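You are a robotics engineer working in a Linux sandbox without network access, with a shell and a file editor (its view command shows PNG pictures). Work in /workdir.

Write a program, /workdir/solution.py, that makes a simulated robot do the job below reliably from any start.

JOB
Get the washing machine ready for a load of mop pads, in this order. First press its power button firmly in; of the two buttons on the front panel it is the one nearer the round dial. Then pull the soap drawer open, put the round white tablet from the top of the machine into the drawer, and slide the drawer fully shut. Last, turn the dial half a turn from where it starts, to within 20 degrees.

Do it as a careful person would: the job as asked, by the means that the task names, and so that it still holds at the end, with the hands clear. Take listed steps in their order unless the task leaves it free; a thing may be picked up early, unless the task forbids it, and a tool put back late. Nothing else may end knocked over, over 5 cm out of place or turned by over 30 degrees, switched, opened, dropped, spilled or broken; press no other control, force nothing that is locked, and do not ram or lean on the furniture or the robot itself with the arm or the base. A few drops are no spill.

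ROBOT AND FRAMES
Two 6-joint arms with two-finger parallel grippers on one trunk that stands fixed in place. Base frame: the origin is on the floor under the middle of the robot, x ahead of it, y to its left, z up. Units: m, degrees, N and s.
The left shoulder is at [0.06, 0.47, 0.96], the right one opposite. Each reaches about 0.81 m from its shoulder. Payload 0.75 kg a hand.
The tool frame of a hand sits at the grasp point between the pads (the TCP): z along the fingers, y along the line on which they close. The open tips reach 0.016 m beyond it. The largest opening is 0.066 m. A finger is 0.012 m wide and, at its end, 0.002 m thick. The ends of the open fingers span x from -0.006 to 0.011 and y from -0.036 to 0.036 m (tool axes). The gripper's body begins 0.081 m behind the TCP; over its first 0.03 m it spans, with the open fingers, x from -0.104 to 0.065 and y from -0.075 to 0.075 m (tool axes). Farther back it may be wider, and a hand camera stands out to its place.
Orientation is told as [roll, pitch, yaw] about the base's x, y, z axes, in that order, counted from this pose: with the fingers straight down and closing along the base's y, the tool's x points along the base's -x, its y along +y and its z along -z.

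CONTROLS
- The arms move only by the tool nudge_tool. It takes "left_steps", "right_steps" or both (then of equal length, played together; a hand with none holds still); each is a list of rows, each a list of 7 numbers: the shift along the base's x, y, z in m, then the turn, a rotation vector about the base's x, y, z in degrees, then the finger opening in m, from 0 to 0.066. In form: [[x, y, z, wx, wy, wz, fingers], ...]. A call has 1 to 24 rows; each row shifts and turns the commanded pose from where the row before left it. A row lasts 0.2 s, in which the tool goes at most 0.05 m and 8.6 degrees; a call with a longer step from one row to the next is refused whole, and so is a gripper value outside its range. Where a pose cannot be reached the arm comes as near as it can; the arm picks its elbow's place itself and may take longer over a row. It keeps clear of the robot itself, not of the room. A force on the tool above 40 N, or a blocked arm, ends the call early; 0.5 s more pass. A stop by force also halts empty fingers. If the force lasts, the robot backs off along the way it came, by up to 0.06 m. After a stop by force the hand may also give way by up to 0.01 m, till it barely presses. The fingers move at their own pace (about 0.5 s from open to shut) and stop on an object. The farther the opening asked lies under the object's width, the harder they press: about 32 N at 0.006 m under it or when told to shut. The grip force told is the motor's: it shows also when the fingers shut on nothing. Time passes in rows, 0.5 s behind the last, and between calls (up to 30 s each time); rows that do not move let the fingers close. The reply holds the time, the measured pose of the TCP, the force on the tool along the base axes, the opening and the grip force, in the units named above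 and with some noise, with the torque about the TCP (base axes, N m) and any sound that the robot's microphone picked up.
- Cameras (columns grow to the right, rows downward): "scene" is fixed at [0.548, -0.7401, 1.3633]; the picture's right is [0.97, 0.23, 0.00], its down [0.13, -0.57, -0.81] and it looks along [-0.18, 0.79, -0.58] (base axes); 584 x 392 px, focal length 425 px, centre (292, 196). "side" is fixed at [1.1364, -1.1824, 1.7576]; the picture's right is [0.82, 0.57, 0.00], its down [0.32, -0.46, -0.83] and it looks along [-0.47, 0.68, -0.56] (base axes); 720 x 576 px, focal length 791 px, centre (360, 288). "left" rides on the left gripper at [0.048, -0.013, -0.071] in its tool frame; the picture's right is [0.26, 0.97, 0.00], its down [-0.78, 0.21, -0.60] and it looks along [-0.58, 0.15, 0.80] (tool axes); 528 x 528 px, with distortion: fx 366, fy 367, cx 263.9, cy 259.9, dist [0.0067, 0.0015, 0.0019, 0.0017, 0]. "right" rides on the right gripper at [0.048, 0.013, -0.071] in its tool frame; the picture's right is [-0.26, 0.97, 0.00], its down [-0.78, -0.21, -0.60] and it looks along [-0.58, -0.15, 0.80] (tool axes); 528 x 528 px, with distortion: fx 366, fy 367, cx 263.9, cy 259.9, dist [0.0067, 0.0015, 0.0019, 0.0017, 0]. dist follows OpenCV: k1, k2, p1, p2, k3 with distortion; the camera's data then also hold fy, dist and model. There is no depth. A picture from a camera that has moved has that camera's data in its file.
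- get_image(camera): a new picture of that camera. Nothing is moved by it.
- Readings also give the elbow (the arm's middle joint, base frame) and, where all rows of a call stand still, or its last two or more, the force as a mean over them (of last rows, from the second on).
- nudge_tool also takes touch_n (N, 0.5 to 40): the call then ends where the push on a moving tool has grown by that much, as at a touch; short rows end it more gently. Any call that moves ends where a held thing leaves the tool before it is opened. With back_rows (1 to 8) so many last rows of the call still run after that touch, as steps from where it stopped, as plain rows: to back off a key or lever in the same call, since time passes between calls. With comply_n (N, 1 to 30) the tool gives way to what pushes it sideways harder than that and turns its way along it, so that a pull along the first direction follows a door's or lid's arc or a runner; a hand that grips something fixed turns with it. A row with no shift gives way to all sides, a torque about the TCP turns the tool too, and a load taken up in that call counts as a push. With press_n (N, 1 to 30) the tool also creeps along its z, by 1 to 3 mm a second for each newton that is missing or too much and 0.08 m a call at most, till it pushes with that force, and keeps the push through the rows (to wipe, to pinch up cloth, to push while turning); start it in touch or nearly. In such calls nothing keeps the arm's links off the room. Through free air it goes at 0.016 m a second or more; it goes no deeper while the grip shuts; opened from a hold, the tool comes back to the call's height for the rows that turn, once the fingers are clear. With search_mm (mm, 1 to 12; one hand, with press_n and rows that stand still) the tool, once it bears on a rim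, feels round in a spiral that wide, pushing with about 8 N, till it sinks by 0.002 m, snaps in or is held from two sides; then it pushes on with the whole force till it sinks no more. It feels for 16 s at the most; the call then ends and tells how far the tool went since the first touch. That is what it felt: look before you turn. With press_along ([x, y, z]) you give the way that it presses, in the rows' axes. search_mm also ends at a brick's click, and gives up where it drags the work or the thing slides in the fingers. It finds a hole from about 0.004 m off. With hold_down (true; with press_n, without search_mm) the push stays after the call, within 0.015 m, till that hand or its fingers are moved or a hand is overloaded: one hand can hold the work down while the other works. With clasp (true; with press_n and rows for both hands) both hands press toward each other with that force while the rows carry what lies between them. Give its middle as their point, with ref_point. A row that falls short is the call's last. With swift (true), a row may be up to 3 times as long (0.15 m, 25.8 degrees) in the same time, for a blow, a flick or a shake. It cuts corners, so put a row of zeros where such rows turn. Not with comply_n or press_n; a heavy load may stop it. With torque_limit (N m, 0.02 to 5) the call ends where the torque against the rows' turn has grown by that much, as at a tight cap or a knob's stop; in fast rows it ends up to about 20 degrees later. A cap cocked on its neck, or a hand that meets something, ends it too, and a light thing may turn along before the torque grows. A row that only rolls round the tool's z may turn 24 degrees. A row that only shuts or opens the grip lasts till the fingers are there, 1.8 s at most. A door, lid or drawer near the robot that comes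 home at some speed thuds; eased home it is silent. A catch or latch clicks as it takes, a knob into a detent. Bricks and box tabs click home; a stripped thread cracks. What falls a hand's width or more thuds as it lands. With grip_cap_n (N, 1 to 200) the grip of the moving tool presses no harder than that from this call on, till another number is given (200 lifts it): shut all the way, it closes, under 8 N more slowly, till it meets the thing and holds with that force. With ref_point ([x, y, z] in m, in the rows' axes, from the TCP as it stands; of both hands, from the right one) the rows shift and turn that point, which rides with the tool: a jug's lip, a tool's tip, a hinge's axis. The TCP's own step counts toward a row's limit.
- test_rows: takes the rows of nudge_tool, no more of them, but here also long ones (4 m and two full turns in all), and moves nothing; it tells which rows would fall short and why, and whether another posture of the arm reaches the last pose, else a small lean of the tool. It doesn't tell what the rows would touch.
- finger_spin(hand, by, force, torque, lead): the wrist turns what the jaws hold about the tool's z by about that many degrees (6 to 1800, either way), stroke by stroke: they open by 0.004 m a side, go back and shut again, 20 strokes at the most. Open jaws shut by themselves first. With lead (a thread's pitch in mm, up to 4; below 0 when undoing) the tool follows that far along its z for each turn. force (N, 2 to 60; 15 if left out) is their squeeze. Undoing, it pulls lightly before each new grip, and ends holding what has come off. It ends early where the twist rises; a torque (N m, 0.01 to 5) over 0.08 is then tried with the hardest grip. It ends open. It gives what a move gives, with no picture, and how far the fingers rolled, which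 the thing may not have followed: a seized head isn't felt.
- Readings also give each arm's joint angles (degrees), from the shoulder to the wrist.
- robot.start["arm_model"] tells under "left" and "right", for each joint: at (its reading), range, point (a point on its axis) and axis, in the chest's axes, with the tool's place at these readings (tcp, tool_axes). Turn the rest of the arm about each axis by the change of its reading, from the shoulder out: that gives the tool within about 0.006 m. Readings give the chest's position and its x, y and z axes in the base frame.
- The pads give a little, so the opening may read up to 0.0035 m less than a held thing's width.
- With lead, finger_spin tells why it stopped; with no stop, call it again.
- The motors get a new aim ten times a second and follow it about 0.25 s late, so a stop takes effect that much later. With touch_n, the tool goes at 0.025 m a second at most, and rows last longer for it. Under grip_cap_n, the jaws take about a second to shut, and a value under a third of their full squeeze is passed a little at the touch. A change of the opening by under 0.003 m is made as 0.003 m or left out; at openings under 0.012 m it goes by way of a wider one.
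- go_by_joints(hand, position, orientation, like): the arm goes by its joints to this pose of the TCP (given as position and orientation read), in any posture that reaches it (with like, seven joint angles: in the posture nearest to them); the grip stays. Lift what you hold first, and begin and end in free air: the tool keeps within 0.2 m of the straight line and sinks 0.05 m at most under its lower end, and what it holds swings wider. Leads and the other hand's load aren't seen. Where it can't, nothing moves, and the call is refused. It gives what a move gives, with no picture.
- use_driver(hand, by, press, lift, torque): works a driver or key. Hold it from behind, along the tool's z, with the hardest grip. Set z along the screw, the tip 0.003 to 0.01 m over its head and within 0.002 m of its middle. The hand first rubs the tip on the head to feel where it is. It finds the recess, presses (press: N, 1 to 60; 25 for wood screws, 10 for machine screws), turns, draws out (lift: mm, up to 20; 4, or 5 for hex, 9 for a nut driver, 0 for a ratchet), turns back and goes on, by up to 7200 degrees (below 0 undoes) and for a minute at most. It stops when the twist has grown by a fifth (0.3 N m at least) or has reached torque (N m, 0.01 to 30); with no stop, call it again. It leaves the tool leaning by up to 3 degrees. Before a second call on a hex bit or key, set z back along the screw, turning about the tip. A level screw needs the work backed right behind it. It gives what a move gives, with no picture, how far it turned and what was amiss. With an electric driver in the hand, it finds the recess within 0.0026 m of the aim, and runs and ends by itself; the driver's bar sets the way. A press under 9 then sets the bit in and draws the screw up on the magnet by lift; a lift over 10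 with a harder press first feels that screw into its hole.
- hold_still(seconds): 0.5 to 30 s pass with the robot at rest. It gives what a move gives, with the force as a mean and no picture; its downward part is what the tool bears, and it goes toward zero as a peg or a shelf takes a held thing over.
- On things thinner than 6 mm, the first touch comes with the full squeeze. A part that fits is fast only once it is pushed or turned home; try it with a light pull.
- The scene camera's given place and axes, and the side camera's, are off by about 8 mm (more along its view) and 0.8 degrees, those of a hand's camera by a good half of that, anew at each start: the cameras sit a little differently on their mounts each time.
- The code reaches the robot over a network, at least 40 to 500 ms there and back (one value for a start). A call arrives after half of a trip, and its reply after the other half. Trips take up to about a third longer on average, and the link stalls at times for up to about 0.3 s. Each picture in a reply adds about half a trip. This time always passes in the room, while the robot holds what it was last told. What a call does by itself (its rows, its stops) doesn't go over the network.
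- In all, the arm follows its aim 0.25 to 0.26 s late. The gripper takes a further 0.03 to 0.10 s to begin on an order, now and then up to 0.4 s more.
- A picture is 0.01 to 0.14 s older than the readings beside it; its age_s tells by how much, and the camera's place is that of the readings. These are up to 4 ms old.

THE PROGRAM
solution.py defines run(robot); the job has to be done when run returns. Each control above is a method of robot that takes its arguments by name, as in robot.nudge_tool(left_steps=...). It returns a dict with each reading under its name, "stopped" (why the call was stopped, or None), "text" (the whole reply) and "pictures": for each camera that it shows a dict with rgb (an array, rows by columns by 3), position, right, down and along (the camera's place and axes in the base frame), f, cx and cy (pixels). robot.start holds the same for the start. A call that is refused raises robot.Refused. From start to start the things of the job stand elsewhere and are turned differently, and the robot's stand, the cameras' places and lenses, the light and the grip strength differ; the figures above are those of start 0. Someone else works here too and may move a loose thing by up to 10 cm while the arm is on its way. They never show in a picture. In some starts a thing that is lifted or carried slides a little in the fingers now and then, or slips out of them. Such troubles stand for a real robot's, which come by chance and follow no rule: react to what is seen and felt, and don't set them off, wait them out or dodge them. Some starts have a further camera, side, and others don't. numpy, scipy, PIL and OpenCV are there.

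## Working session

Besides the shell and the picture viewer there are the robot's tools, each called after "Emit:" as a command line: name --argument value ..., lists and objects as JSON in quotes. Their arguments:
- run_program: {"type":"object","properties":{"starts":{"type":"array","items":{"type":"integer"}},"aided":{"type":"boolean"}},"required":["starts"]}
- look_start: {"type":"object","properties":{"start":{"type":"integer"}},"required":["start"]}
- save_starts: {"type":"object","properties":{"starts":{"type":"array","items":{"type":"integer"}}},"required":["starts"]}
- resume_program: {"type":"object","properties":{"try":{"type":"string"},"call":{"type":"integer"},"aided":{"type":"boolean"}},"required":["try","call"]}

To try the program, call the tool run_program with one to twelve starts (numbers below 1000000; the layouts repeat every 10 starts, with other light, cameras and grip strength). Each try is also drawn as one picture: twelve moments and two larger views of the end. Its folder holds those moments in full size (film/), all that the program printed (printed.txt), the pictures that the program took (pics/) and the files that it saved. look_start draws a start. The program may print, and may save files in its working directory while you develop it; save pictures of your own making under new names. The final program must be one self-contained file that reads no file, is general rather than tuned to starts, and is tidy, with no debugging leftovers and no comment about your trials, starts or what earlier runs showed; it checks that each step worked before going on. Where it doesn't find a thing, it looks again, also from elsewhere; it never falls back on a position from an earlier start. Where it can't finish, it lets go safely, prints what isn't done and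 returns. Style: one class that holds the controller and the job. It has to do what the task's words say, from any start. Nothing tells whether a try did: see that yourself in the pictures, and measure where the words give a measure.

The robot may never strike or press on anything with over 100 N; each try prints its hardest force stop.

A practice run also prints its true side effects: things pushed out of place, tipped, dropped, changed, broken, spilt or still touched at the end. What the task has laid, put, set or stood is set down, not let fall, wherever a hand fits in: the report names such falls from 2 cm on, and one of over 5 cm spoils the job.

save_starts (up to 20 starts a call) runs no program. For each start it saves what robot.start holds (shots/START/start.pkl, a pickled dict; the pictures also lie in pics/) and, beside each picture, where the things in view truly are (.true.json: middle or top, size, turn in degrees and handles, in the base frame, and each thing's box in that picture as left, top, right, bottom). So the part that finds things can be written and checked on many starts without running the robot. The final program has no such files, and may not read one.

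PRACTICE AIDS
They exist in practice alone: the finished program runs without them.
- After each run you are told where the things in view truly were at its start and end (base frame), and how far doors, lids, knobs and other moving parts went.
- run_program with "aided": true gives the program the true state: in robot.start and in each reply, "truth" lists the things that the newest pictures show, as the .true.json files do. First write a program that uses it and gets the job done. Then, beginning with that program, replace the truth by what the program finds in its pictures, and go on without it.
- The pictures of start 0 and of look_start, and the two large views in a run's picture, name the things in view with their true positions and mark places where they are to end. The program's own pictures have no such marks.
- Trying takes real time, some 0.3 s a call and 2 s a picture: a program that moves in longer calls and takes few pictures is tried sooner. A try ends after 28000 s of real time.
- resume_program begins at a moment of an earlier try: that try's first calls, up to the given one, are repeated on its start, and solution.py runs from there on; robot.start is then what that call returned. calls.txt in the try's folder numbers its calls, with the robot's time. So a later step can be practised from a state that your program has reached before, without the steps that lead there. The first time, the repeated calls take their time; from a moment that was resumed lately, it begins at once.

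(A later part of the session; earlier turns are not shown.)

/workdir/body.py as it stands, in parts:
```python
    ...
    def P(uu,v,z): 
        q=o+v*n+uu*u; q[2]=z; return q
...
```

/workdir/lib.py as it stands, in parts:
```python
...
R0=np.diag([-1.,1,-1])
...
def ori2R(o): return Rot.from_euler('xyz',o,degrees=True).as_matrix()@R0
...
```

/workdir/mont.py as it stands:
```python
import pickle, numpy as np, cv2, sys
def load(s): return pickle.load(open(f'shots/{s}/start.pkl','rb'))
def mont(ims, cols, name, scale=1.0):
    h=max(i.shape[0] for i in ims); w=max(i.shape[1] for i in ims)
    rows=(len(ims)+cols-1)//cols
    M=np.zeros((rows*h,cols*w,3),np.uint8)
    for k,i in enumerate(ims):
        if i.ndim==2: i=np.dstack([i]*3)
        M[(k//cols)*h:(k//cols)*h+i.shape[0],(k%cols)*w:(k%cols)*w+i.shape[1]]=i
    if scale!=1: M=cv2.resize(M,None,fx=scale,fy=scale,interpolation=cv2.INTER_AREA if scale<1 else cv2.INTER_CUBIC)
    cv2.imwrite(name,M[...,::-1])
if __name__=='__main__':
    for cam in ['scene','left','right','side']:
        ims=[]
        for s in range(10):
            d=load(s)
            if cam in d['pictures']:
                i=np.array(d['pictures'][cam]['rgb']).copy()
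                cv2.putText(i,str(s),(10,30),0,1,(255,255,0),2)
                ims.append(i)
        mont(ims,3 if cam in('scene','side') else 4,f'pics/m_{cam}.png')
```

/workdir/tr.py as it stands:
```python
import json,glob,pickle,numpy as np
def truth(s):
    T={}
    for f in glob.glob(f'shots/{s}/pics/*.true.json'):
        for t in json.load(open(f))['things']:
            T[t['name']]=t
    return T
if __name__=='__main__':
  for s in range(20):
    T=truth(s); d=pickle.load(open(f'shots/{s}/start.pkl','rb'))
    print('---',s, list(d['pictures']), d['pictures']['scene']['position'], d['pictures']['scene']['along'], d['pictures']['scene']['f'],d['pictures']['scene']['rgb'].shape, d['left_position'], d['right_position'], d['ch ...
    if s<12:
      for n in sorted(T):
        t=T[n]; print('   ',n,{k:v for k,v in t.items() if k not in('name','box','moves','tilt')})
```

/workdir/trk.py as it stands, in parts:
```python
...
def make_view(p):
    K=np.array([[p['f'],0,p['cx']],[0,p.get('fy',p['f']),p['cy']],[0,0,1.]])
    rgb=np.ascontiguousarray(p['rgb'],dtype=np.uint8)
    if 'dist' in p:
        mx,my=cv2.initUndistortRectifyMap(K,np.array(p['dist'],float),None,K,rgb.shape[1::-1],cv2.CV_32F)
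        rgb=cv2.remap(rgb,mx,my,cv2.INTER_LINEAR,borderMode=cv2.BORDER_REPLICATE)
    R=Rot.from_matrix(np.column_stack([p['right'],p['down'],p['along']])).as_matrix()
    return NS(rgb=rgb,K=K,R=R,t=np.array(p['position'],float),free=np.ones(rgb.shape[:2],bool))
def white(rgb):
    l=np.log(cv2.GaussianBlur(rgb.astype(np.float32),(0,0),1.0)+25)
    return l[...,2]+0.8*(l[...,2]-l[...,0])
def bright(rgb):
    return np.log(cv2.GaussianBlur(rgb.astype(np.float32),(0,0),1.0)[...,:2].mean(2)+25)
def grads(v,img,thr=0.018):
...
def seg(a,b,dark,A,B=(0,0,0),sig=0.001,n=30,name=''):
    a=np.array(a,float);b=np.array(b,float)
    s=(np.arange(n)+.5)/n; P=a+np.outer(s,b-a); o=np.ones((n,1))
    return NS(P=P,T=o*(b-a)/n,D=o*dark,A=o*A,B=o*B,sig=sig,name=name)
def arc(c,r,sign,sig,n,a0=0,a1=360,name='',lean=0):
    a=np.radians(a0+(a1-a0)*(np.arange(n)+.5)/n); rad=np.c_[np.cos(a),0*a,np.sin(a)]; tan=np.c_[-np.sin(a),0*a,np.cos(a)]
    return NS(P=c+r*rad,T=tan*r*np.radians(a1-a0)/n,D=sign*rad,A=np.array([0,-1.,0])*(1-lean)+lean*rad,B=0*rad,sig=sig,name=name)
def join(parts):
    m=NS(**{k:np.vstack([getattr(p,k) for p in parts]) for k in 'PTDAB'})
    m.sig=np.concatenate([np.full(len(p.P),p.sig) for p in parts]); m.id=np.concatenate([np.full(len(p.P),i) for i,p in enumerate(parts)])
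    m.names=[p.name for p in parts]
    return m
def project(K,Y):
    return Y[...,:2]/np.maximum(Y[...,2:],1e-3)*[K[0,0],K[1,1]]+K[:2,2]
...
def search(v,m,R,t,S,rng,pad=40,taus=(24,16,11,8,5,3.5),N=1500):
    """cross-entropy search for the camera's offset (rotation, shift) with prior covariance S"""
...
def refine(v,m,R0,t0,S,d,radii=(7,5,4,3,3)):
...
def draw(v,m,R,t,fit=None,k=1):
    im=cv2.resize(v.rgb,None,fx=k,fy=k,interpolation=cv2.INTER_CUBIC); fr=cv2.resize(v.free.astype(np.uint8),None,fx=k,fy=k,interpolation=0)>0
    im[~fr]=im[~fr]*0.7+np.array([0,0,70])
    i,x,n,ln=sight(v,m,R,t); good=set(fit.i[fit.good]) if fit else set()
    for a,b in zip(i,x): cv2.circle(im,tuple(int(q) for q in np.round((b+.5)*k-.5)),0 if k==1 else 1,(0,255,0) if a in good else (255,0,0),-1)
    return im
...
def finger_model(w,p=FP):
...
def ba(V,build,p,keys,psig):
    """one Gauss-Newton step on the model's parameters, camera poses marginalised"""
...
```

View /workdir/pics/m.png

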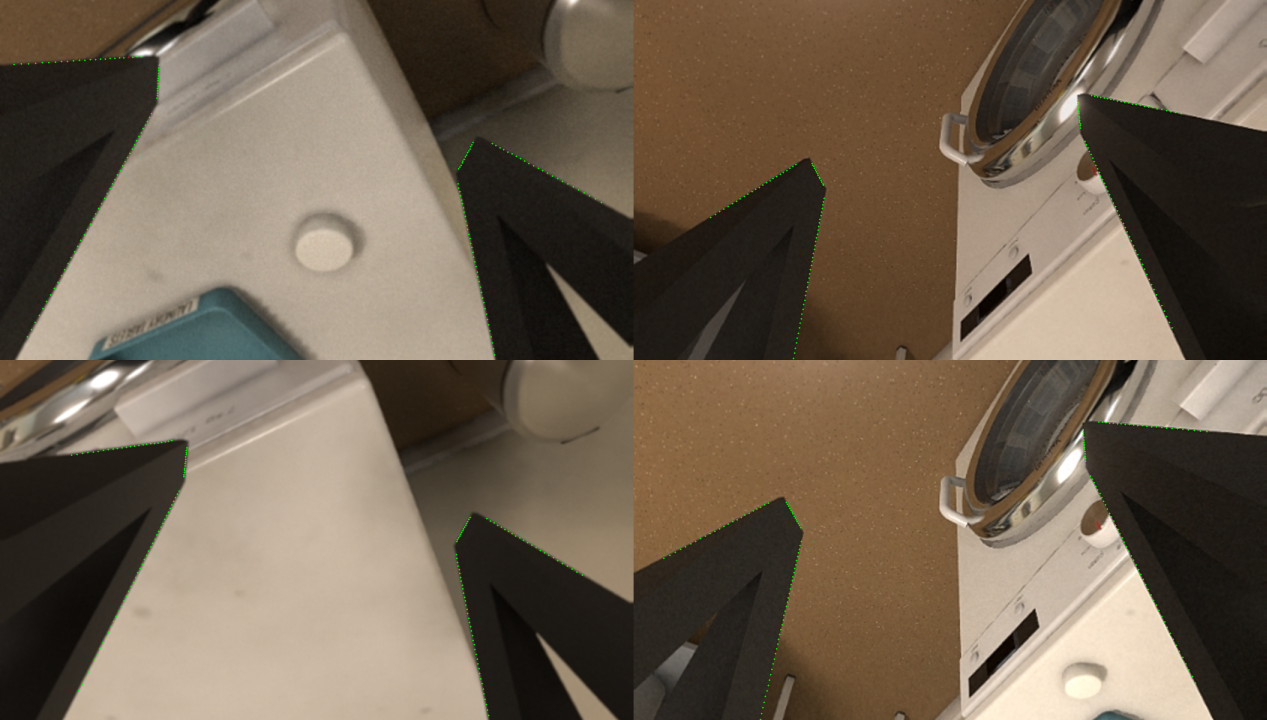

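```bash
cd /workdir; sed -i "s/^FP=.*/FP=dict(xa=0.0078,xb=-0.0021,z=0.016,ta=0.0015,ia=0.0,ax=0.199,ay=0.442,bx=0.352,by=0.096)/" trk.py; cat >> trk.py <<'E'
def mask_fingers(v,Rm,tm,w,pad=5):
    m=np.zeros(v.free.shape,np.uint8)
    for s in(-1,1):
        X=np.array([[.008,0,.016],[-.0022,0,.016],[.008,.002,.016],[.0165,.020,-.026],[.0165,.004,-.026],[-.026,.006,-.048],[-.026,.028,-.048],[.028,.006,-.048],[.028,.028,-.048],[-.02,.007,-.065],[-.02,.028,-.065],[.015,.007,-.065],[.015,.028,-.065]])
        X[:,1]=s*(X[:,1]+w/2)
        for part in (X[:7],X[3:]):
            x=np.clip(project(v.K,(part-tm)@Rm),-2e4,2e4)
            cv2.fillConvexPoly(m,cv2.convexHull(x.astype(np.int32)),1)
    v.free=cv2.dilate(m,np.ones((2*pad+1,)*2,np.uint8))==0
MP=dict(W=0.3,vb=0.003,vl=0.003,top=0.85,vB=0.6,z0=0.015,du0=0.1307,du1=0.2805,dz0=0.7795,dz1=0.811,dv=-0.0005,zt=0.826,zl=0.83,zb=0.728,zbb=0.724,us=-0.0725,ud=-0.0765,rr=0.222,rz=0.442,rv=0.003,dr=0.02,dvv=-0.022,Wl=0.3,vs=0.001,
        ul=-0.297,dth=0.018,hu0=-0.24,hu1=-0.13,hz0=0.74,hz1=0.762,hv=-0.026,tz=0.805,t0=-0.268,t1=-0.093,d1=-0.183,d2=-0.138,tw=0.003,tv=0.024)
X_,Y_,Z_=np.eye(3)
def machine(p,D=0):
    D=D or 0
    g=NS(**p); W=g.W; F=-Y_; P=[]
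    c=[(g.du0,g.dv,g.dz0),(g.du1,g.dv,g.dz0),(g.du1,g.dv,g.dz1),(g.du0,g.dv,g.dz1)]
    for k,(dk,n) in enumerate(((Z_,50),(-X_,14),(-Z_,50),(X_,14))): P.append(seg(c[k],c[(k+1)%4],dk,F,sig=0.0004,n=n,name='disp%d'%k))
    c=[(-g.Wl,g.vl,g.top),(g.Wl,g.vl,g.top),(g.Wl,g.vB,g.top),(-g.Wl,g.vB,g.top)]
    for k,o in enumerate((F,X_,Y_,-X_)): P.append(seg(c[k],c[(k+1)%4],o+Z_,o,Z_,sig=0.0015,n=150 if k==0 else 80,name='lid%d'%k))
    for s in(-1,1):
        P.append(seg((s*W,g.vb,0.03),(s*W,g.vb,0.72),F+s*X_,F,s*X_,sig=0.0015,n=120,name='vert%d'%s))
        P.append(seg((s*W,g.vB,0.03),(s*W,g.vB,0.82),Y_+s*X_,Y_,s*X_,sig=0.003,n=50,name='back%d'%s))
        P.append(seg((s*W,g.vb,g.z0),(s*W,g.vB,g.z0),-Z_,s*X_,sig=0.004,n=30,name='sfoot%d'%s))
    P.append(seg((-W,g.vb,g.z0),(W,g.vb,g.z0),-Z_,F,sig=0.004,n=40,name='foot'))
    lo=-0.29 if D==0 else -0.065; n=int((0.29-lo)/0.004)
    P.append(seg((lo,g.vs,g.zt),(0.29,g.vs,g.zt),Z_,F,sig=0.0012,n=n,name='ptop'))
    P.append(seg((lo,g.vl,g.zl),(0.29,g.vl,g.zl),-Z_,F,sig=0.0012,n=n,name='lidlow'))
    P.append(seg((lo,g.vs,g.zb),(0.29,g.vs,g.zb),-Z_,F,sig=0.0012,n=n,name='pbot'))
    P.append(seg((lo,g.vb,g.zbb),(0.29,g.vb,g.zbb),Z_,F,sig=0.0012,n=n,name='bodytop'))
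    P.append(seg((g.us,g.vs,0.733),(g.us,g.vs,0.821),-X_,F,sig=0.001,n=30,name='pleft'))
    if D==0: P.append(seg((g.ud,g.vs,0.733),(g.ud,g.vs,0.821),X_,F,sig=0.001,n=30,name='dright'))
    P.append(arc(np.array([0,g.rv,g.rz]),g.rr,-1,0.001,240,name='ring',lean=0.7))
    P.append(arc(np.array([0,g.dvv,0.776]),g.dr,-1,0.0005,50,name='dial'))
    return join(P)
E
cat > mba.py <<'E'
from trk import *
from mont import load,mont
from tr import truth
import pickle,glob,sys
np.set_printoptions(precision=4,suppress=True,linewidth=200)
rng=np.random.default_rng(0)
def mframe(T):
    d=T['washing machine program dial']; n=np.round(np.array(d['axis'])); n/=np.linalg.norm(n); u=np.cross(n,[0,0,1.]); 
    return np.column_stack([u,n,[0,0,1]]),np.array([d['pivot'][0],d['pivot'][1],0])
SF=np.diag([np.radians(0.3)**2]*3+[0.0035**2]*3)
def mount(d,h):
    v=make_view(d['pictures'][h]); Rt=ori2R(d[h+'_orientation']); R=Rt.T@v.R; t=Rt.T@(v.t-d[h+'_position']); grads(v,bright(v.rgb))
    m=finger_model(d[h+'_gripper_width']); f=refine(v,m,R,t,SF,search(v,m,R,t,SF,rng,N=400)[0])
    return NS(R=f.R,t=f.t,R0=R,t0=t)
def prep(p,c,rd,mt,M,tag):
    v=make_view(p); v.tag=tag; v.cam=c
    if c in mt:
        m=mt[c]; mask_fingers(v,m.R,m.t,rd[c+'_gripper_width']); Rt=v.R@m.R0.T; v.tool=(Rt,v.t-Rt@m.t0); v.t=v.t+Rt@(m.t-m.t0); v.R=Rt@m.R; v.mt=m; v.q=rd[c+'_joint angles']; v.force=rd[c+'_contact_force']
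        v.S=np.diag([np.radians(2.2)**2]*3+[0.008**2]*3)
    else: v.S=np.diag([np.radians(0.6)**2]*3+[0.007**2]*3)
    v.M=M; v.R=M[0].T@v.R; v.t=M[0].T@(v.t-M[1]); grads(v,white(v.rgb)); v.dt=np.minimum(v.dt,255).astype(np.uint8)
    return v
def views_start(s):
    d=load(s); M=mframe(truth(s)); mt={h:mount(d,h) for h in('left','right')}
    return [prep(p,c,d,mt,M,(s,c)) for c,p in d['pictures'].items()]
def views_run(run,s,sel=None):
    d=load(s); M=mframe(truth(s)); mt={h:mount(d,h) for h in('left','right')}
    L=pickle.load(open(glob.glob(f'runs/{run}*_start{s}')[0]+'/log.pkl','rb'))
    return [prep(r['pictures'][c],c,rd,mt,M,(run,k)) for k,(c,r,rd) in enumerate(L) if c in mt and (sel is None or k in sel)]
if __name__=='__main__':
    V=views_run('002',0,range(7))+views_run('003',0)
    for s in range(10): V+=views_start(s)
    p=dict(MP); keys=[k for k in p][:25]; keys=[k for k in keys if k not in('W','dv')]
    for it in range(9):
        m=machine(p)
        for v in V:
            if it in(0,3,6): d,v.sc=search(v,m,v.R,v.t,v.S,rng)
            else: d=v.fit.d if v.fit else np.zeros(6)
            v.fit=refine(v,m,v.R,v.t,v.S,d,(12,9,7,7) if it<4 else (6,4,3))
        sd=ba(V,machine,p,keys,dict(top=0.0005,Wl=0.001))
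        print({k:round(float(p[k]),4) for k in keys},np.mean([v.fit.share for v in V if v.fit]).round(3))
    print({k:round(float(x),4) for k,x in sd.items()})
    for v in V: print(v.tag,round(v.sc,2),round(v.fit.share,2),int(v.fit.px),np.degrees(v.fit.d[:3]).round(1),(v.fit.d[3:]*1000).round(1),np.degrees(np.sqrt(np.diag(v.fit.C))[:3]).round(2),(np.sqrt(np.diag(v.fit.C))[3:]*1000).round(1))
    m=machine(p); pickle.dump(p,open('mp.pkl','wb'))
    mont([draw(v,m,v.fit.R,v.fit.t,v.fit) for v in V[0:3]+V[4:5]+V[7:10]+V[14:16]],3,'pics/m.png')
E
time python3 mba.py
```

```text
{'vb': 0.0032, 'vl': 0.0054, 'top': 0.8497, 'vB': 0.5856, 'z0': 0.02, 'du0': 0.1305, 'du1': 0.2786, 'dz0': 0.7804, 'dz1': 0.8102, 'zt': 0.8259, 'zl': 0.8305, 'zb': 0.7284, 'zbb': 0.7243, 'us': -0.0746, 'ud': -0.0784, 'rr': 0.2252, 'rz': 0.4429, 'rv': 0.0032, 'dr': 0.0201, 'dvv': -0.0215, 'Wl': 0.2995, 'vs': 0.0023, 'ul': -0.297} 0.724
{'vb': 0.0032, 'vl': 0.0067, 'top': 0.8498, 'vB': 0.5733, 'z0': 0.0225, 'du0': 0.1306, 'du1': 0.2785, 'dz0': 0.7808, 'dz1': 0.8104, 'zt': 0.8259, 'zl': 0.8308, 'zb': 0.7285, 'zbb': 0.7244, 'us': -0.0756, 'ud': -0.0794, 'rr': 0.227, 'rz': 0.445, 'rv': 0.0028, 'dr': 0.0202, 'dvv': -0.021, 'Wl': 0.2996, 'vs': 0.003, 'ul': -0.297} 0.757
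{'vb': 0.0029, 'vl': 0.0073, 'top': 0.8499, 'vB': 0.5637, 'z0': 0.0237, 'du0': 0.1305, 'du1': 0.2785, 'dz0': 0.781, 'dz1': 0.8105, 'zt': 0.8259, 'zl': 0.831, 'zb': 0.7286, 'zbb': 0.7246, 'us': -0.0761, 'ud': -0.0799, 'rr': 0.229, 'rz': 0.4444, 'rv': 0.0026, 'dr': 0.0203, 'dvv': -0.0207, 'Wl': 0.2996, 'vs': 0.0033, 'ul': -0.297} 0.779
{'vb': 0.0026, 'vl': 0.0075, 'top': 0.8499, 'vB': 0.5539, 'z0': 0.0224, 'du0': 0.1303, 'du1': 0.2781, 'dz0': 0.7809, 'dz1': 0.8104, 'zt': 0.8259, 'zl': 0.8311, 'zb': 0.7286, 'zbb': 0.7245, 'us': -0.0762, 'ud': -0.08, 'rr': 0.2297, 'rz': 0.4439, 'rv': 0.0026, 'dr': 0.0203, 'dvv': -0.0207, 'Wl': 0.299, 'vs': 0.0033, 'ul': -0.297} 0.801
{'vb': 0.0021, 'vl': 0.0072, 'top': 0.8499, 'vB': 0.5525, 'z0': 0.0217, 'du0': 0.13, 'du1': 0.278, 'dz0': 0.7811, 'dz1': 0.8105, 'zt': 0.8259, 'zl': 0.8307, 'zb': 0.7287, 'zbb': 0.7247, 'us': -0.0762, 'ud': -0.0799, 'rr': 0.2299, 'rz': 0.4434, 'rv': 0.0027, 'dr': 0.0203, 'dvv': -0.0209, 'Wl': 0.2989, 'vs': 0.0033, 'ul': -0.297} 0.808
{'vb': 0.0019, 'vl': 0.007, 'top': 0.85, 'vB': 0.5522, 'z0': 0.0216, 'du0': 0.13, 'du1': 0.278, 'dz0': 0.7812, 'dz1': 0.8105, 'zt': 0.8259, 'zl': 0.8305, 'zb': 0.7287, 'zbb': 0.7247, 'us': -0.0762, 'ud': -0.0799, 'rr': 0.23, 'rz': 0.4432, 'rv': 0.0028, 'dr': 0.0204, 'dvv': -0.0209, 'Wl': 0.2989, 'vs': 0.0033, 'ul': -0.297} 0.811
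{'vb': 0.0017, 'vl': 0.0069, 'top': 0.85, 'vB': 0.552, 'z0': 0.0219, 'du0': 0.13, 'du1': 0.278, 'dz0': 0.7811, 'dz1': 0.8105, 'zt': 0.8258, 'zl': 0.8305, 'zb': 0.7287, 'zbb': 0.7248, 'us': -0.0761, 'ud': -0.0798, 'rr': 0.23, 'rz': 0.4432, 'rv': 0.0027, 'dr': 0.0204, 'dvv': -0.021, 'Wl': 0.2989, 'vs': 0.0032, 'ul': -0.297} 0.81
{'vb': 0.0016, 'vl': 0.0068, 'top': 0.8501, 'vB': 0.5519, 'z0': 0.022, 'du0': 0.13, 'du1': 0.2781, 'dz0': 0.781, 'dz1': 0.8104, 'zt': 0.8258, 'zl': 0.8304, 'zb': 0.7287, 'zbb': 0.7248, 'us': -0.076, 'ud': -0.0797, 'rr': 0.23, 'rz': 0.4432, 'rv': 0.0027, 'dr': 0.0204, 'dvv': -0.0211, 'Wl': 0.2989, 'vs': 0.0032, 'ul': -0.297} 0.813
{'vb': 0.0015, 'vl': 0.0068, 'top': 0.8501, 'vB': 0.5519, 'z0': 0.0221, 'du0': 0.1301, 'du1': 0.2782, 'dz0': 0.7809, 'dz1': 0.8104, 'zt': 0.8258, 'zl': 0.8304, 'zb': 0.7287, 'zbb': 0.7248, 'us': -0.076, 'ud': -0.0797, 'rr': 0.23, 'rz': 0.4432, 'rv': 0.0026, 'dr': 0.0204, 'dvv': -0.0211, 'Wl': 0.2988, 'vs': 0.0032, 'ul': -0.297} 0.815
{'vb': 0.0004, 'vl': 0.0003, 'top': 0.0004, 'vB': 0.001, 'z0': 0.0036, 'du0': 0.0004, 'du1': 0.0005, 'dz0': 0.0004, 'dz1': 0.0004, 'zt': 0.0003, 'zl': 0.0003, 'zb': 0.0003, 'zbb': 0.0003, 'us': 0.0004, 'ud': 0.0004, 'rr': 0.0012, 'rz': 0.0014, 'rv': 0.0004, 'dr': 0.0002, 'dvv': 0.0003, 'Wl': 0.0005, 'vs': 0.0002, 'ul': 0.02}
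('002', 0) 0.81 0.97 2916 [0.4 0.1 1.4] [ 0.7 -0.3 -1.6] [0.12 0.14 0.23] [1.7 0.6 0.8]
('002', 1) 0.65 0.97 2327 [-0.4 -0.5  0.8] [0.1 3.1 5.7] [0.6  0.15 0.38] [1.9 0.8 2.6]
('002', 2) 0.69 0.91 1993 [-0.5 -0.7  1.3] [-2.5 -4.7  3.8] [1.1  0.27 0.95] [3.4 2.2 3.8]
('002', 3) 0.55 0.98 1405 [-0.3 -0.7  0.3] [-7.3 -3.7  1.3] [1.49 0.37 0.82] [4.3 2.9 3.6]
('002', 4) 0.61 0.9 2311 [ 0.9 -0.   0.4] [-1.1  0.5  0.9] [0.62 0.23 0.65] [2.2 1.  2.1]
('002', 5) 0.56 0.92 1569 [-0.4  0.2 -0.1] [-2.3 -2.4  3.4] [0.68 0.43 0.59] [1.6 1.2 1.5]
('002', 6) 0.57 0.92 1944 [ 0.4 -0.4  0.9] [0.7 0.4 3. ] [0.63 0.45 0.93] [2.6 1.2 1.6]
('003', 0) 0.8 0.96 2851 [-0.3 -0.7  0.8] [ 4.4 -2.9 -2.7] [0.11 0.12 0.43] [2.5 1.  0.8]
('003', 1) 0.65 0.96 2376 [-0.  -0.3  0.7] [ 0.  -3.  -4.1] [0.67 0.17 0.37] [1.7 1.7 3.3]
('003', 2) 0.57 0.92 1911 [-0.4 -0.7  0.4] [-2.2 -1.9 -1.6] [0.72 0.28 0.85] [3.7 1.3 2.8]
('003', 3) 0.53 0.85 1746 [-1.4 -0.3  0.2] [-1.7 -0.4  1.8] [0.58 0.43 0.89] [3.9 1.6 1.7]
('003', 4) 0.61 0.88 1952 [-1.3 -0.1  0.2] [-3.3 -0.2  0.4] [0.23 0.13 0.21] [1.4 1.9 1.3]
('003', 5) 0.6 0.91 945 [-1.1 -0.5  1.2] [-4.2 -1.8 -0.5] [0.68 0.54 1.28] [4.9 2.5 2.3]
('003', 6) 0.63 0.93 1031 [-1.1 -0.3  1.1] [-4.3 -1.3 -1.2] [1.49 0.57 1.19] [5.9 3.3 3.7]
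('003', 7) 0.65 0.85 1779 [ 0.4 -0.3  0.1] [-2.6  1.7 -4.4] [0.73 0.37 0.73] [2.  1.4 2.1]
('003', 8) 0.64 0.88 2263 [-1.4 -0.5  1.6] [2.  1.3 0.3] [0.47 0.23 0.35] [1.1 1.2 1.3]
(0, 'scene') 0.8 0.9 1905 [-0.2  0.3 -0.3] [-1.   2.5 -5.7] [0.13 0.18 0.17] [2.5 2.1 3.3]
(0, 'right') 0.62 0.85 1805 [-0.9 -0.4  0.5] [ 1.8 -1.6  2.2] [0.13 0.26 0.19] [2.5 2.1 2.5]
(0, 'left') 0.46 0.67 769 [-0.4  0.  -0.9] [-3.7 -3.4  3.7] [0.22 0.32 0.42] [6.1 1.2 2.8]
(0, 'side') 0.66 0.73 1383 [0.3 0.5 0.3] [4.5 2.  0.3] [0.13 0.19 0.12] [4.5 2.6 5.3]
(1, 'scene') 0.67 0.87 855 [-0.7 -0.3  0.5] [ 1.8  7.8 -0.2] [0.22 0.33 0.21] [4.7 1.9 5.2]
(1, 'right') 0.57 0.78 1556 [0.3 1.1 0.2] [-1.5 -2.3  3.3] [0.13 0.26 0.2 ] [2.8 2.3 2.6]
(1, 'left') 0.45 0.68 1090 [4.2 2.2 5.2] [ 1.6 -0.5 14.6] [0.21 0.18 0.32] [1.9 0.8 2.5]
(1, 'side') 0.84 0.9 3558 [0.4 0.5 0.4] [ 7.8 -7.4  5.2] [0.11 0.12 0.14] [2.9 1.3 1.9]
(2, 'scene') 0.76 0.76 363 [0.  0.  0.1] [-0.2  1.6  0.3] [0.29 0.35 0.28] [6.5 4.5 6.4]
(2, 'right') 0.66 0.77 1708 [ 1.6 -0.5 -0.1] [-5.1 -3.2  2.5] [0.11 0.17 0.16] [2.6 1.4 1.3]
(2, 'left') 0.53 0.67 1213 [-2.9 -1.6 -1.5] [-5.8 -7.9  1.1] [0.16 0.19 0.19] [3.1 1.3 2.4]
(2, 'side') 0.53 0.57 525 [0.2 0.  0.3] [-1.2  3.9  0.1] [0.34 0.3  0.24] [6.2 5.1 6.2]
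(3, 'scene') 0.6 0.68 1113 [ 0.5 -0.1 -0.9] [ 4.   2.1 -5.3] [0.18 0.3  0.15] [4.3 1.9 4.7]
(3, 'right') 0.61 0.81 1773 [-0.9  3.7 -0.8] [-0.2 -4.8  8.2] [0.11 0.17 0.15] [2.6 1.3 1.3]
(3, 'left') 0.47 0.68 928 [ 0.3  1.9 -2.1] [-5.2  3.3  1.7] [0.18 0.18 0.36] [1.6 1.  2.3]
(3, 'side') 0.61 0.69 1175 [ 0.3 -0.1  0.3] [ 7.3 -8.2  2.5] [0.15 0.2  0.13] [5.1 2.9 5.4]
(4, 'scene') 0.79 0.87 2207 [-0.7  0.1  0.6] [7.5 0.8 8.9] [0.13 0.15 0.21] [3.9 1.9 2.7]
(4, 'right') 0.66 0.9 1472 [3.4 0.2 0.2] [-6.2 -4.3  1.9] [0.17 0.23 0.24] [3.1 2.9 2. ]
(4, 'left') 0.43 0.69 850 [ 0.1  4.4 -1.6] [-7.1  9.5  1. ] [0.16 0.2  0.42] [1.9 1.  2.1]
(4, 'side') 0.73 0.83 1101 [-0.1  0.2  0. ] [ 2.1 -2.1  1.6] [0.19 0.31 0.19] [4.7 1.8 5.8]
(5, 'scene') 0.59 0.7 903 [ 0.3  0.5 -0.2] [-2.5 -0.7  0.2] [0.2  0.32 0.18] [4.9 2.5 4.5]
(5, 'right') 0.64 0.82 1624 [-0.7  1.4 -2.3] [-0.3 -0.2  5.6] [0.13 0.17 0.17] [2.6 1.8 1.3]
(5, 'left') 0.51 0.7 990 [-1.   0.4  0.3] [-6.5 -1.8  0.4] [0.19 0.18 0.32] [4.  1.4 2.7]
(5, 'side') 0.78 0.86 714 [-0.1  0.5  0.2] [-1.6  2.2  0.9] [0.19 0.21 0.19] [5.7 4.3 4.7]
(6, 'scene') 0.86 0.93 2165 [ 0.4 -0.4  0.6] [-3.   6.7 -2.6] [0.13 0.16 0.17] [2.6 2.2 3.1]
(6, 'right') 0.56 0.83 1341 [-1.   1.9  2.1] [ 3.  -0.3  2.7] [0.16 0.27 0.21] [2.9 2.2 2.1]
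(6, 'left') 0.59 0.7 617 [ 5.5 -1.9  0.2] [ 1.7 10.8 -6.9] [0.24 0.3  0.3 ] [5.4 1.2 2.7]
(6, 'side') 0.83 0.88 726 [-0.1  0.3  0. ] [-1.3  6.8 -0.8] [0.21 0.26 0.21] [5.6 4.6 4.7]
(7, 'scene') 0.77 0.82 436 [ 0.1 -0.4 -0.1] [ 0.7  2.3 -3.6] [0.23 0.28 0.25] [5.7 4.7 5.2]
(7, 'right') 0.57 0.87 1565 [-0.8 -2.1 -2.7] [-4.   0.9  2. ] [0.15 0.27 0.2 ] [3.1 2.3 2.4]
(7, 'left') 0.4 0.62 942 [-4.7 -3.3  4. ] [ -7.6 -11.8   3.1] [0.23 0.2  0.34] [2.  1.6 2.3]
(7, 'side') 0.56 0.6 487 [-0.   0.3  0.1] [-1.2  0.6 -0.8] [0.36 0.33 0.27] [5.8 5.5 6.4]
(8, 'scene') 0.71 0.87 383 [-0.1  0.4  0.6] [-1.5  1.  -2.1] [0.29 0.3  0.27] [6.7 4.2 6.4]
(8, 'right') 0.71 0.9 1739 [-0.5  0.7  0.9] [ 2.4 -2.4  2.5] [0.1  0.16 0.21] [2.6 1.3 1.4]
(8, 'left') 0.68 0.87 1622 [-1.3  2.4 -4.4] [-8.9 -3.4  3.7] [0.2  0.15 0.26] [2.4 2.2 1.2]
(8, 'side') 0.73 0.63 1869 [ 0.5  0.3 -0.1] [ 0.   3.8 -2.8] [0.11 0.19 0.12] [3.  1.8 3.6]
(9, 'scene') 0.71 0.77 1761 [-0.1  0.2  0.6] [ 1.9 -7.8 -2.8] [0.13 0.24 0.14] [4.1 1.9 3.3]
(9, 'right') 0.57 0.73 1471 [-2.4 -0.8 -2.7] [1.4 0.4 3.6] [0.13 0.19 0.16] [2.9 1.8 1.4]
(9, 'left') 0.49 0.78 819 [-1.7  0.6 -1.8] [-2.2 -1.8  2.5] [0.21 0.34 0.46] [6.6 1.3 2.8]
(9, 'side') 0.63 0.73 1524 [-0.1 -0.1  0.2] [ 2.3 -0.3 -2.8] [0.14 0.18 0.11] [5.1 2.9 4.3]
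real	0m41.159s
user	0m40.347s
sys	0m1.658s
```

View /workdir/pics/m.png

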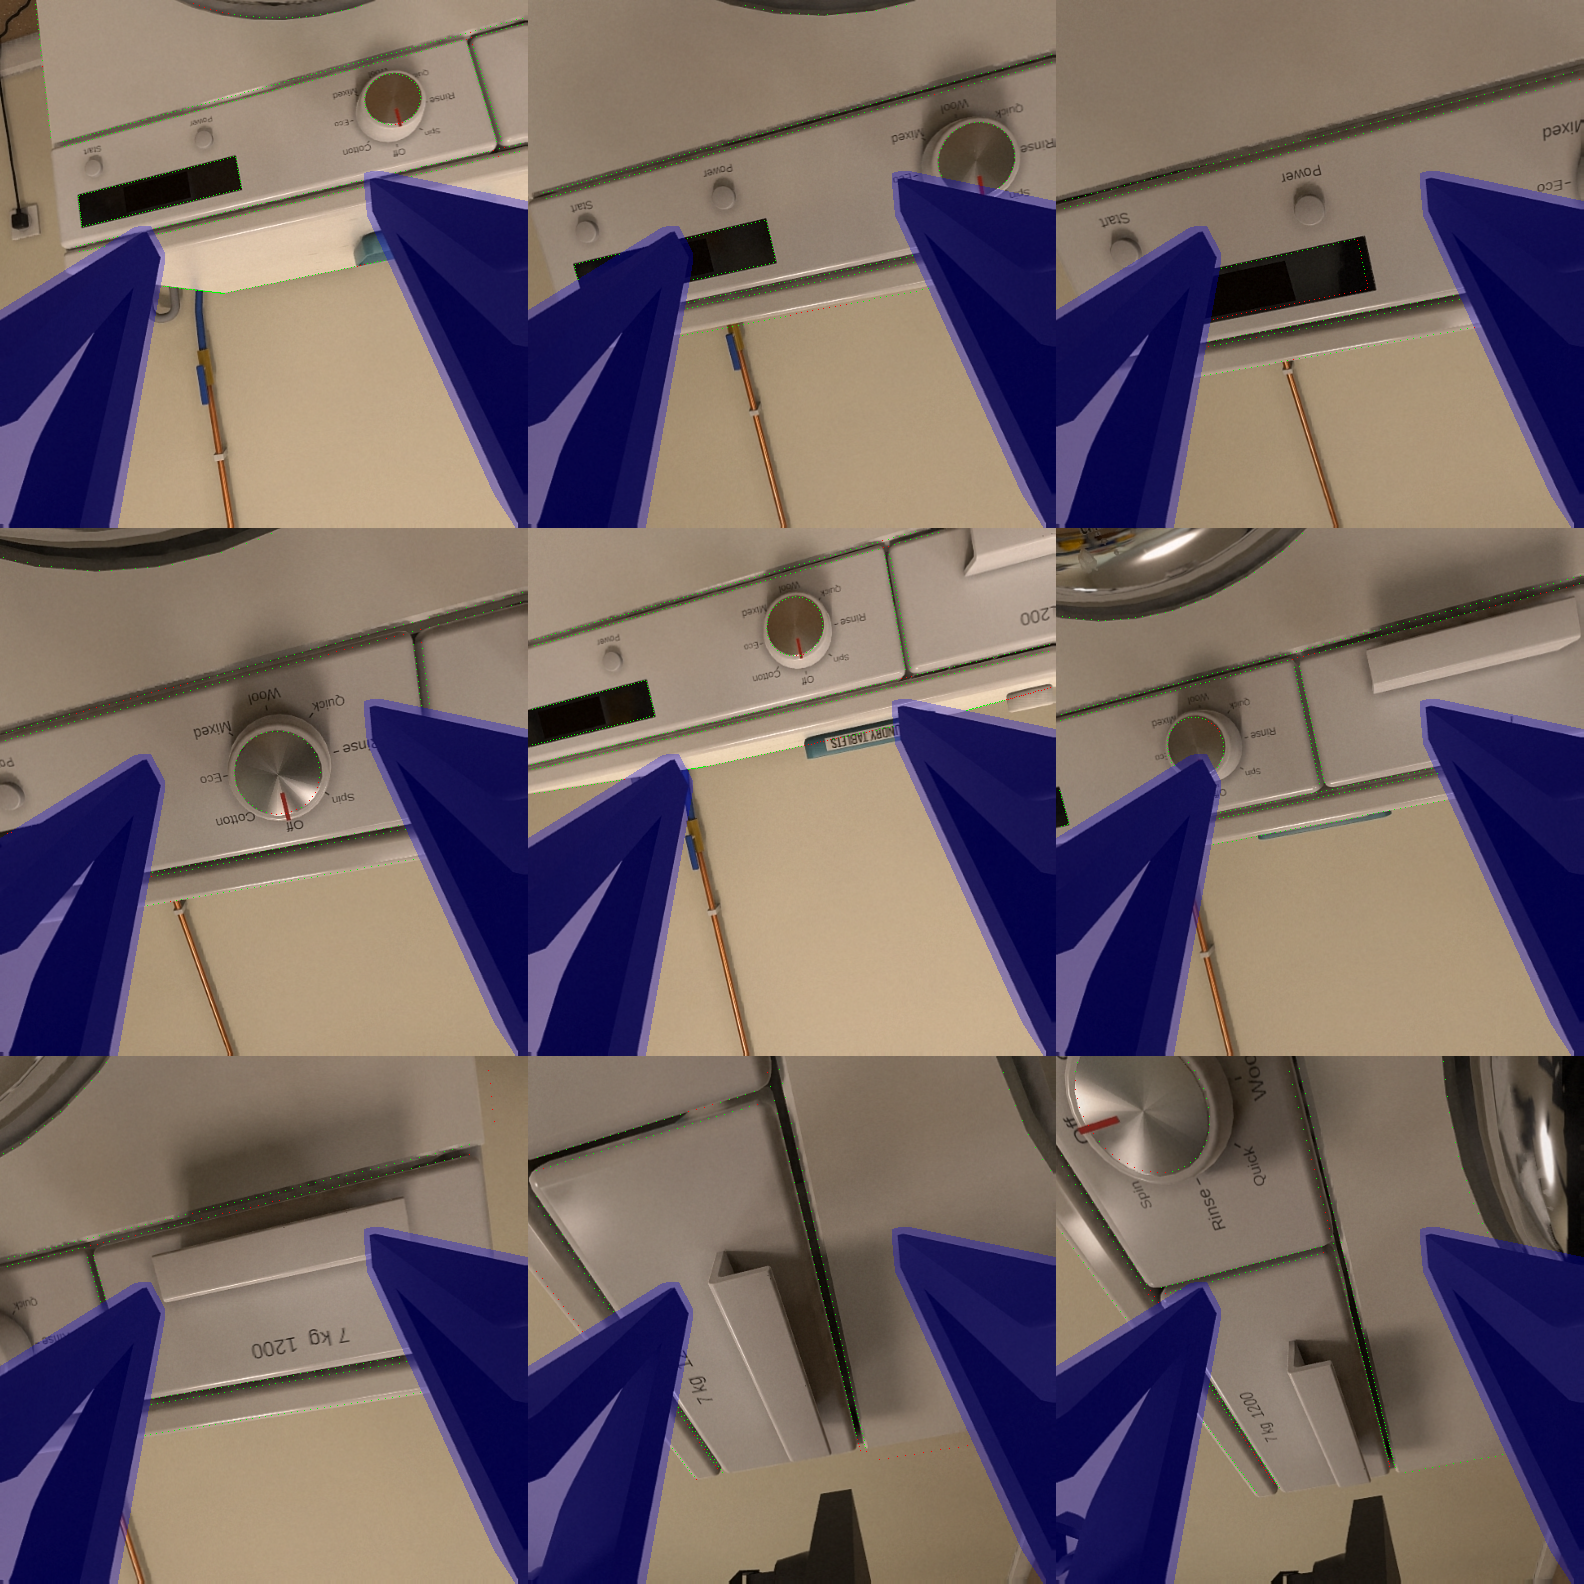

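```bash
cd /workdir; python3 - <<'E'
import re,pickle
p=pickle.load(open('mp.pkl','rb'))
s=open('trk.py').read()
s=re.sub(r"MP=dict\(.*?tv=0.024\)","MP="+repr({k:round(float(v),4) for k,v in p.items()}),s,flags=re.S)
open('trk.py','w').write(s)
E
cat > ov.py <<'E'
from mba import *
import itertools
def box(im,v,R,t,lo,hi,col,k):
    C=np.array(list(itertools.product(*zip(lo,hi))))
    for a in range(8):
        for b in range(a):
            if (C[a]!=C[b]).sum()==1:
                P=C[a]+np.linspace(0,1,40)[:,None]*(C[b]-C[a]); Y=(P-t)@R; x=project(v.K,Y[Y[:,2]>0.02])
                if len(x)>1: cv2.polylines(im,[np.round(((x+.5)*k-.5)*16).astype(np.int32)],False,col,1,cv2.LINE_AA,4)
def up(v,k): return cv2.resize(v.rgb,None,fx=k,fy=k,interpolation=cv2.INTER_CUBIC)
if __name__=='__main__':
    ims=[]
    for s,c in((2,'scene'),(0,'side'),(4,'scene'),(8,'scene')):
        v=[v for v in views_start(s) if v.cam==c][0]; m=machine(MP); f=refine(v,m,v.R,v.t,v.S,search(v,m,v.R,v.t,v.S,rng)[0])
        R=v.M[0]@f.R; t=v.M[0]@f.t+v.M[1]; im=(255*(up(v,1.3)/255)**0.7).astype(np.uint8)
        box(im,v,R,t,(-0.10,-0.60,0.83),(0.16,0.60,0.88),(255,255,0),1.3); box(im,v,R,t,(-0.06,-0.06,0),(0.06,0.06,0.83),(0,255,255),1.3); ims.append(im[:620])
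    mont(ims,2,'pics/m.png',0.8)
E
python3 ov.py
```

```text
(no output)
```

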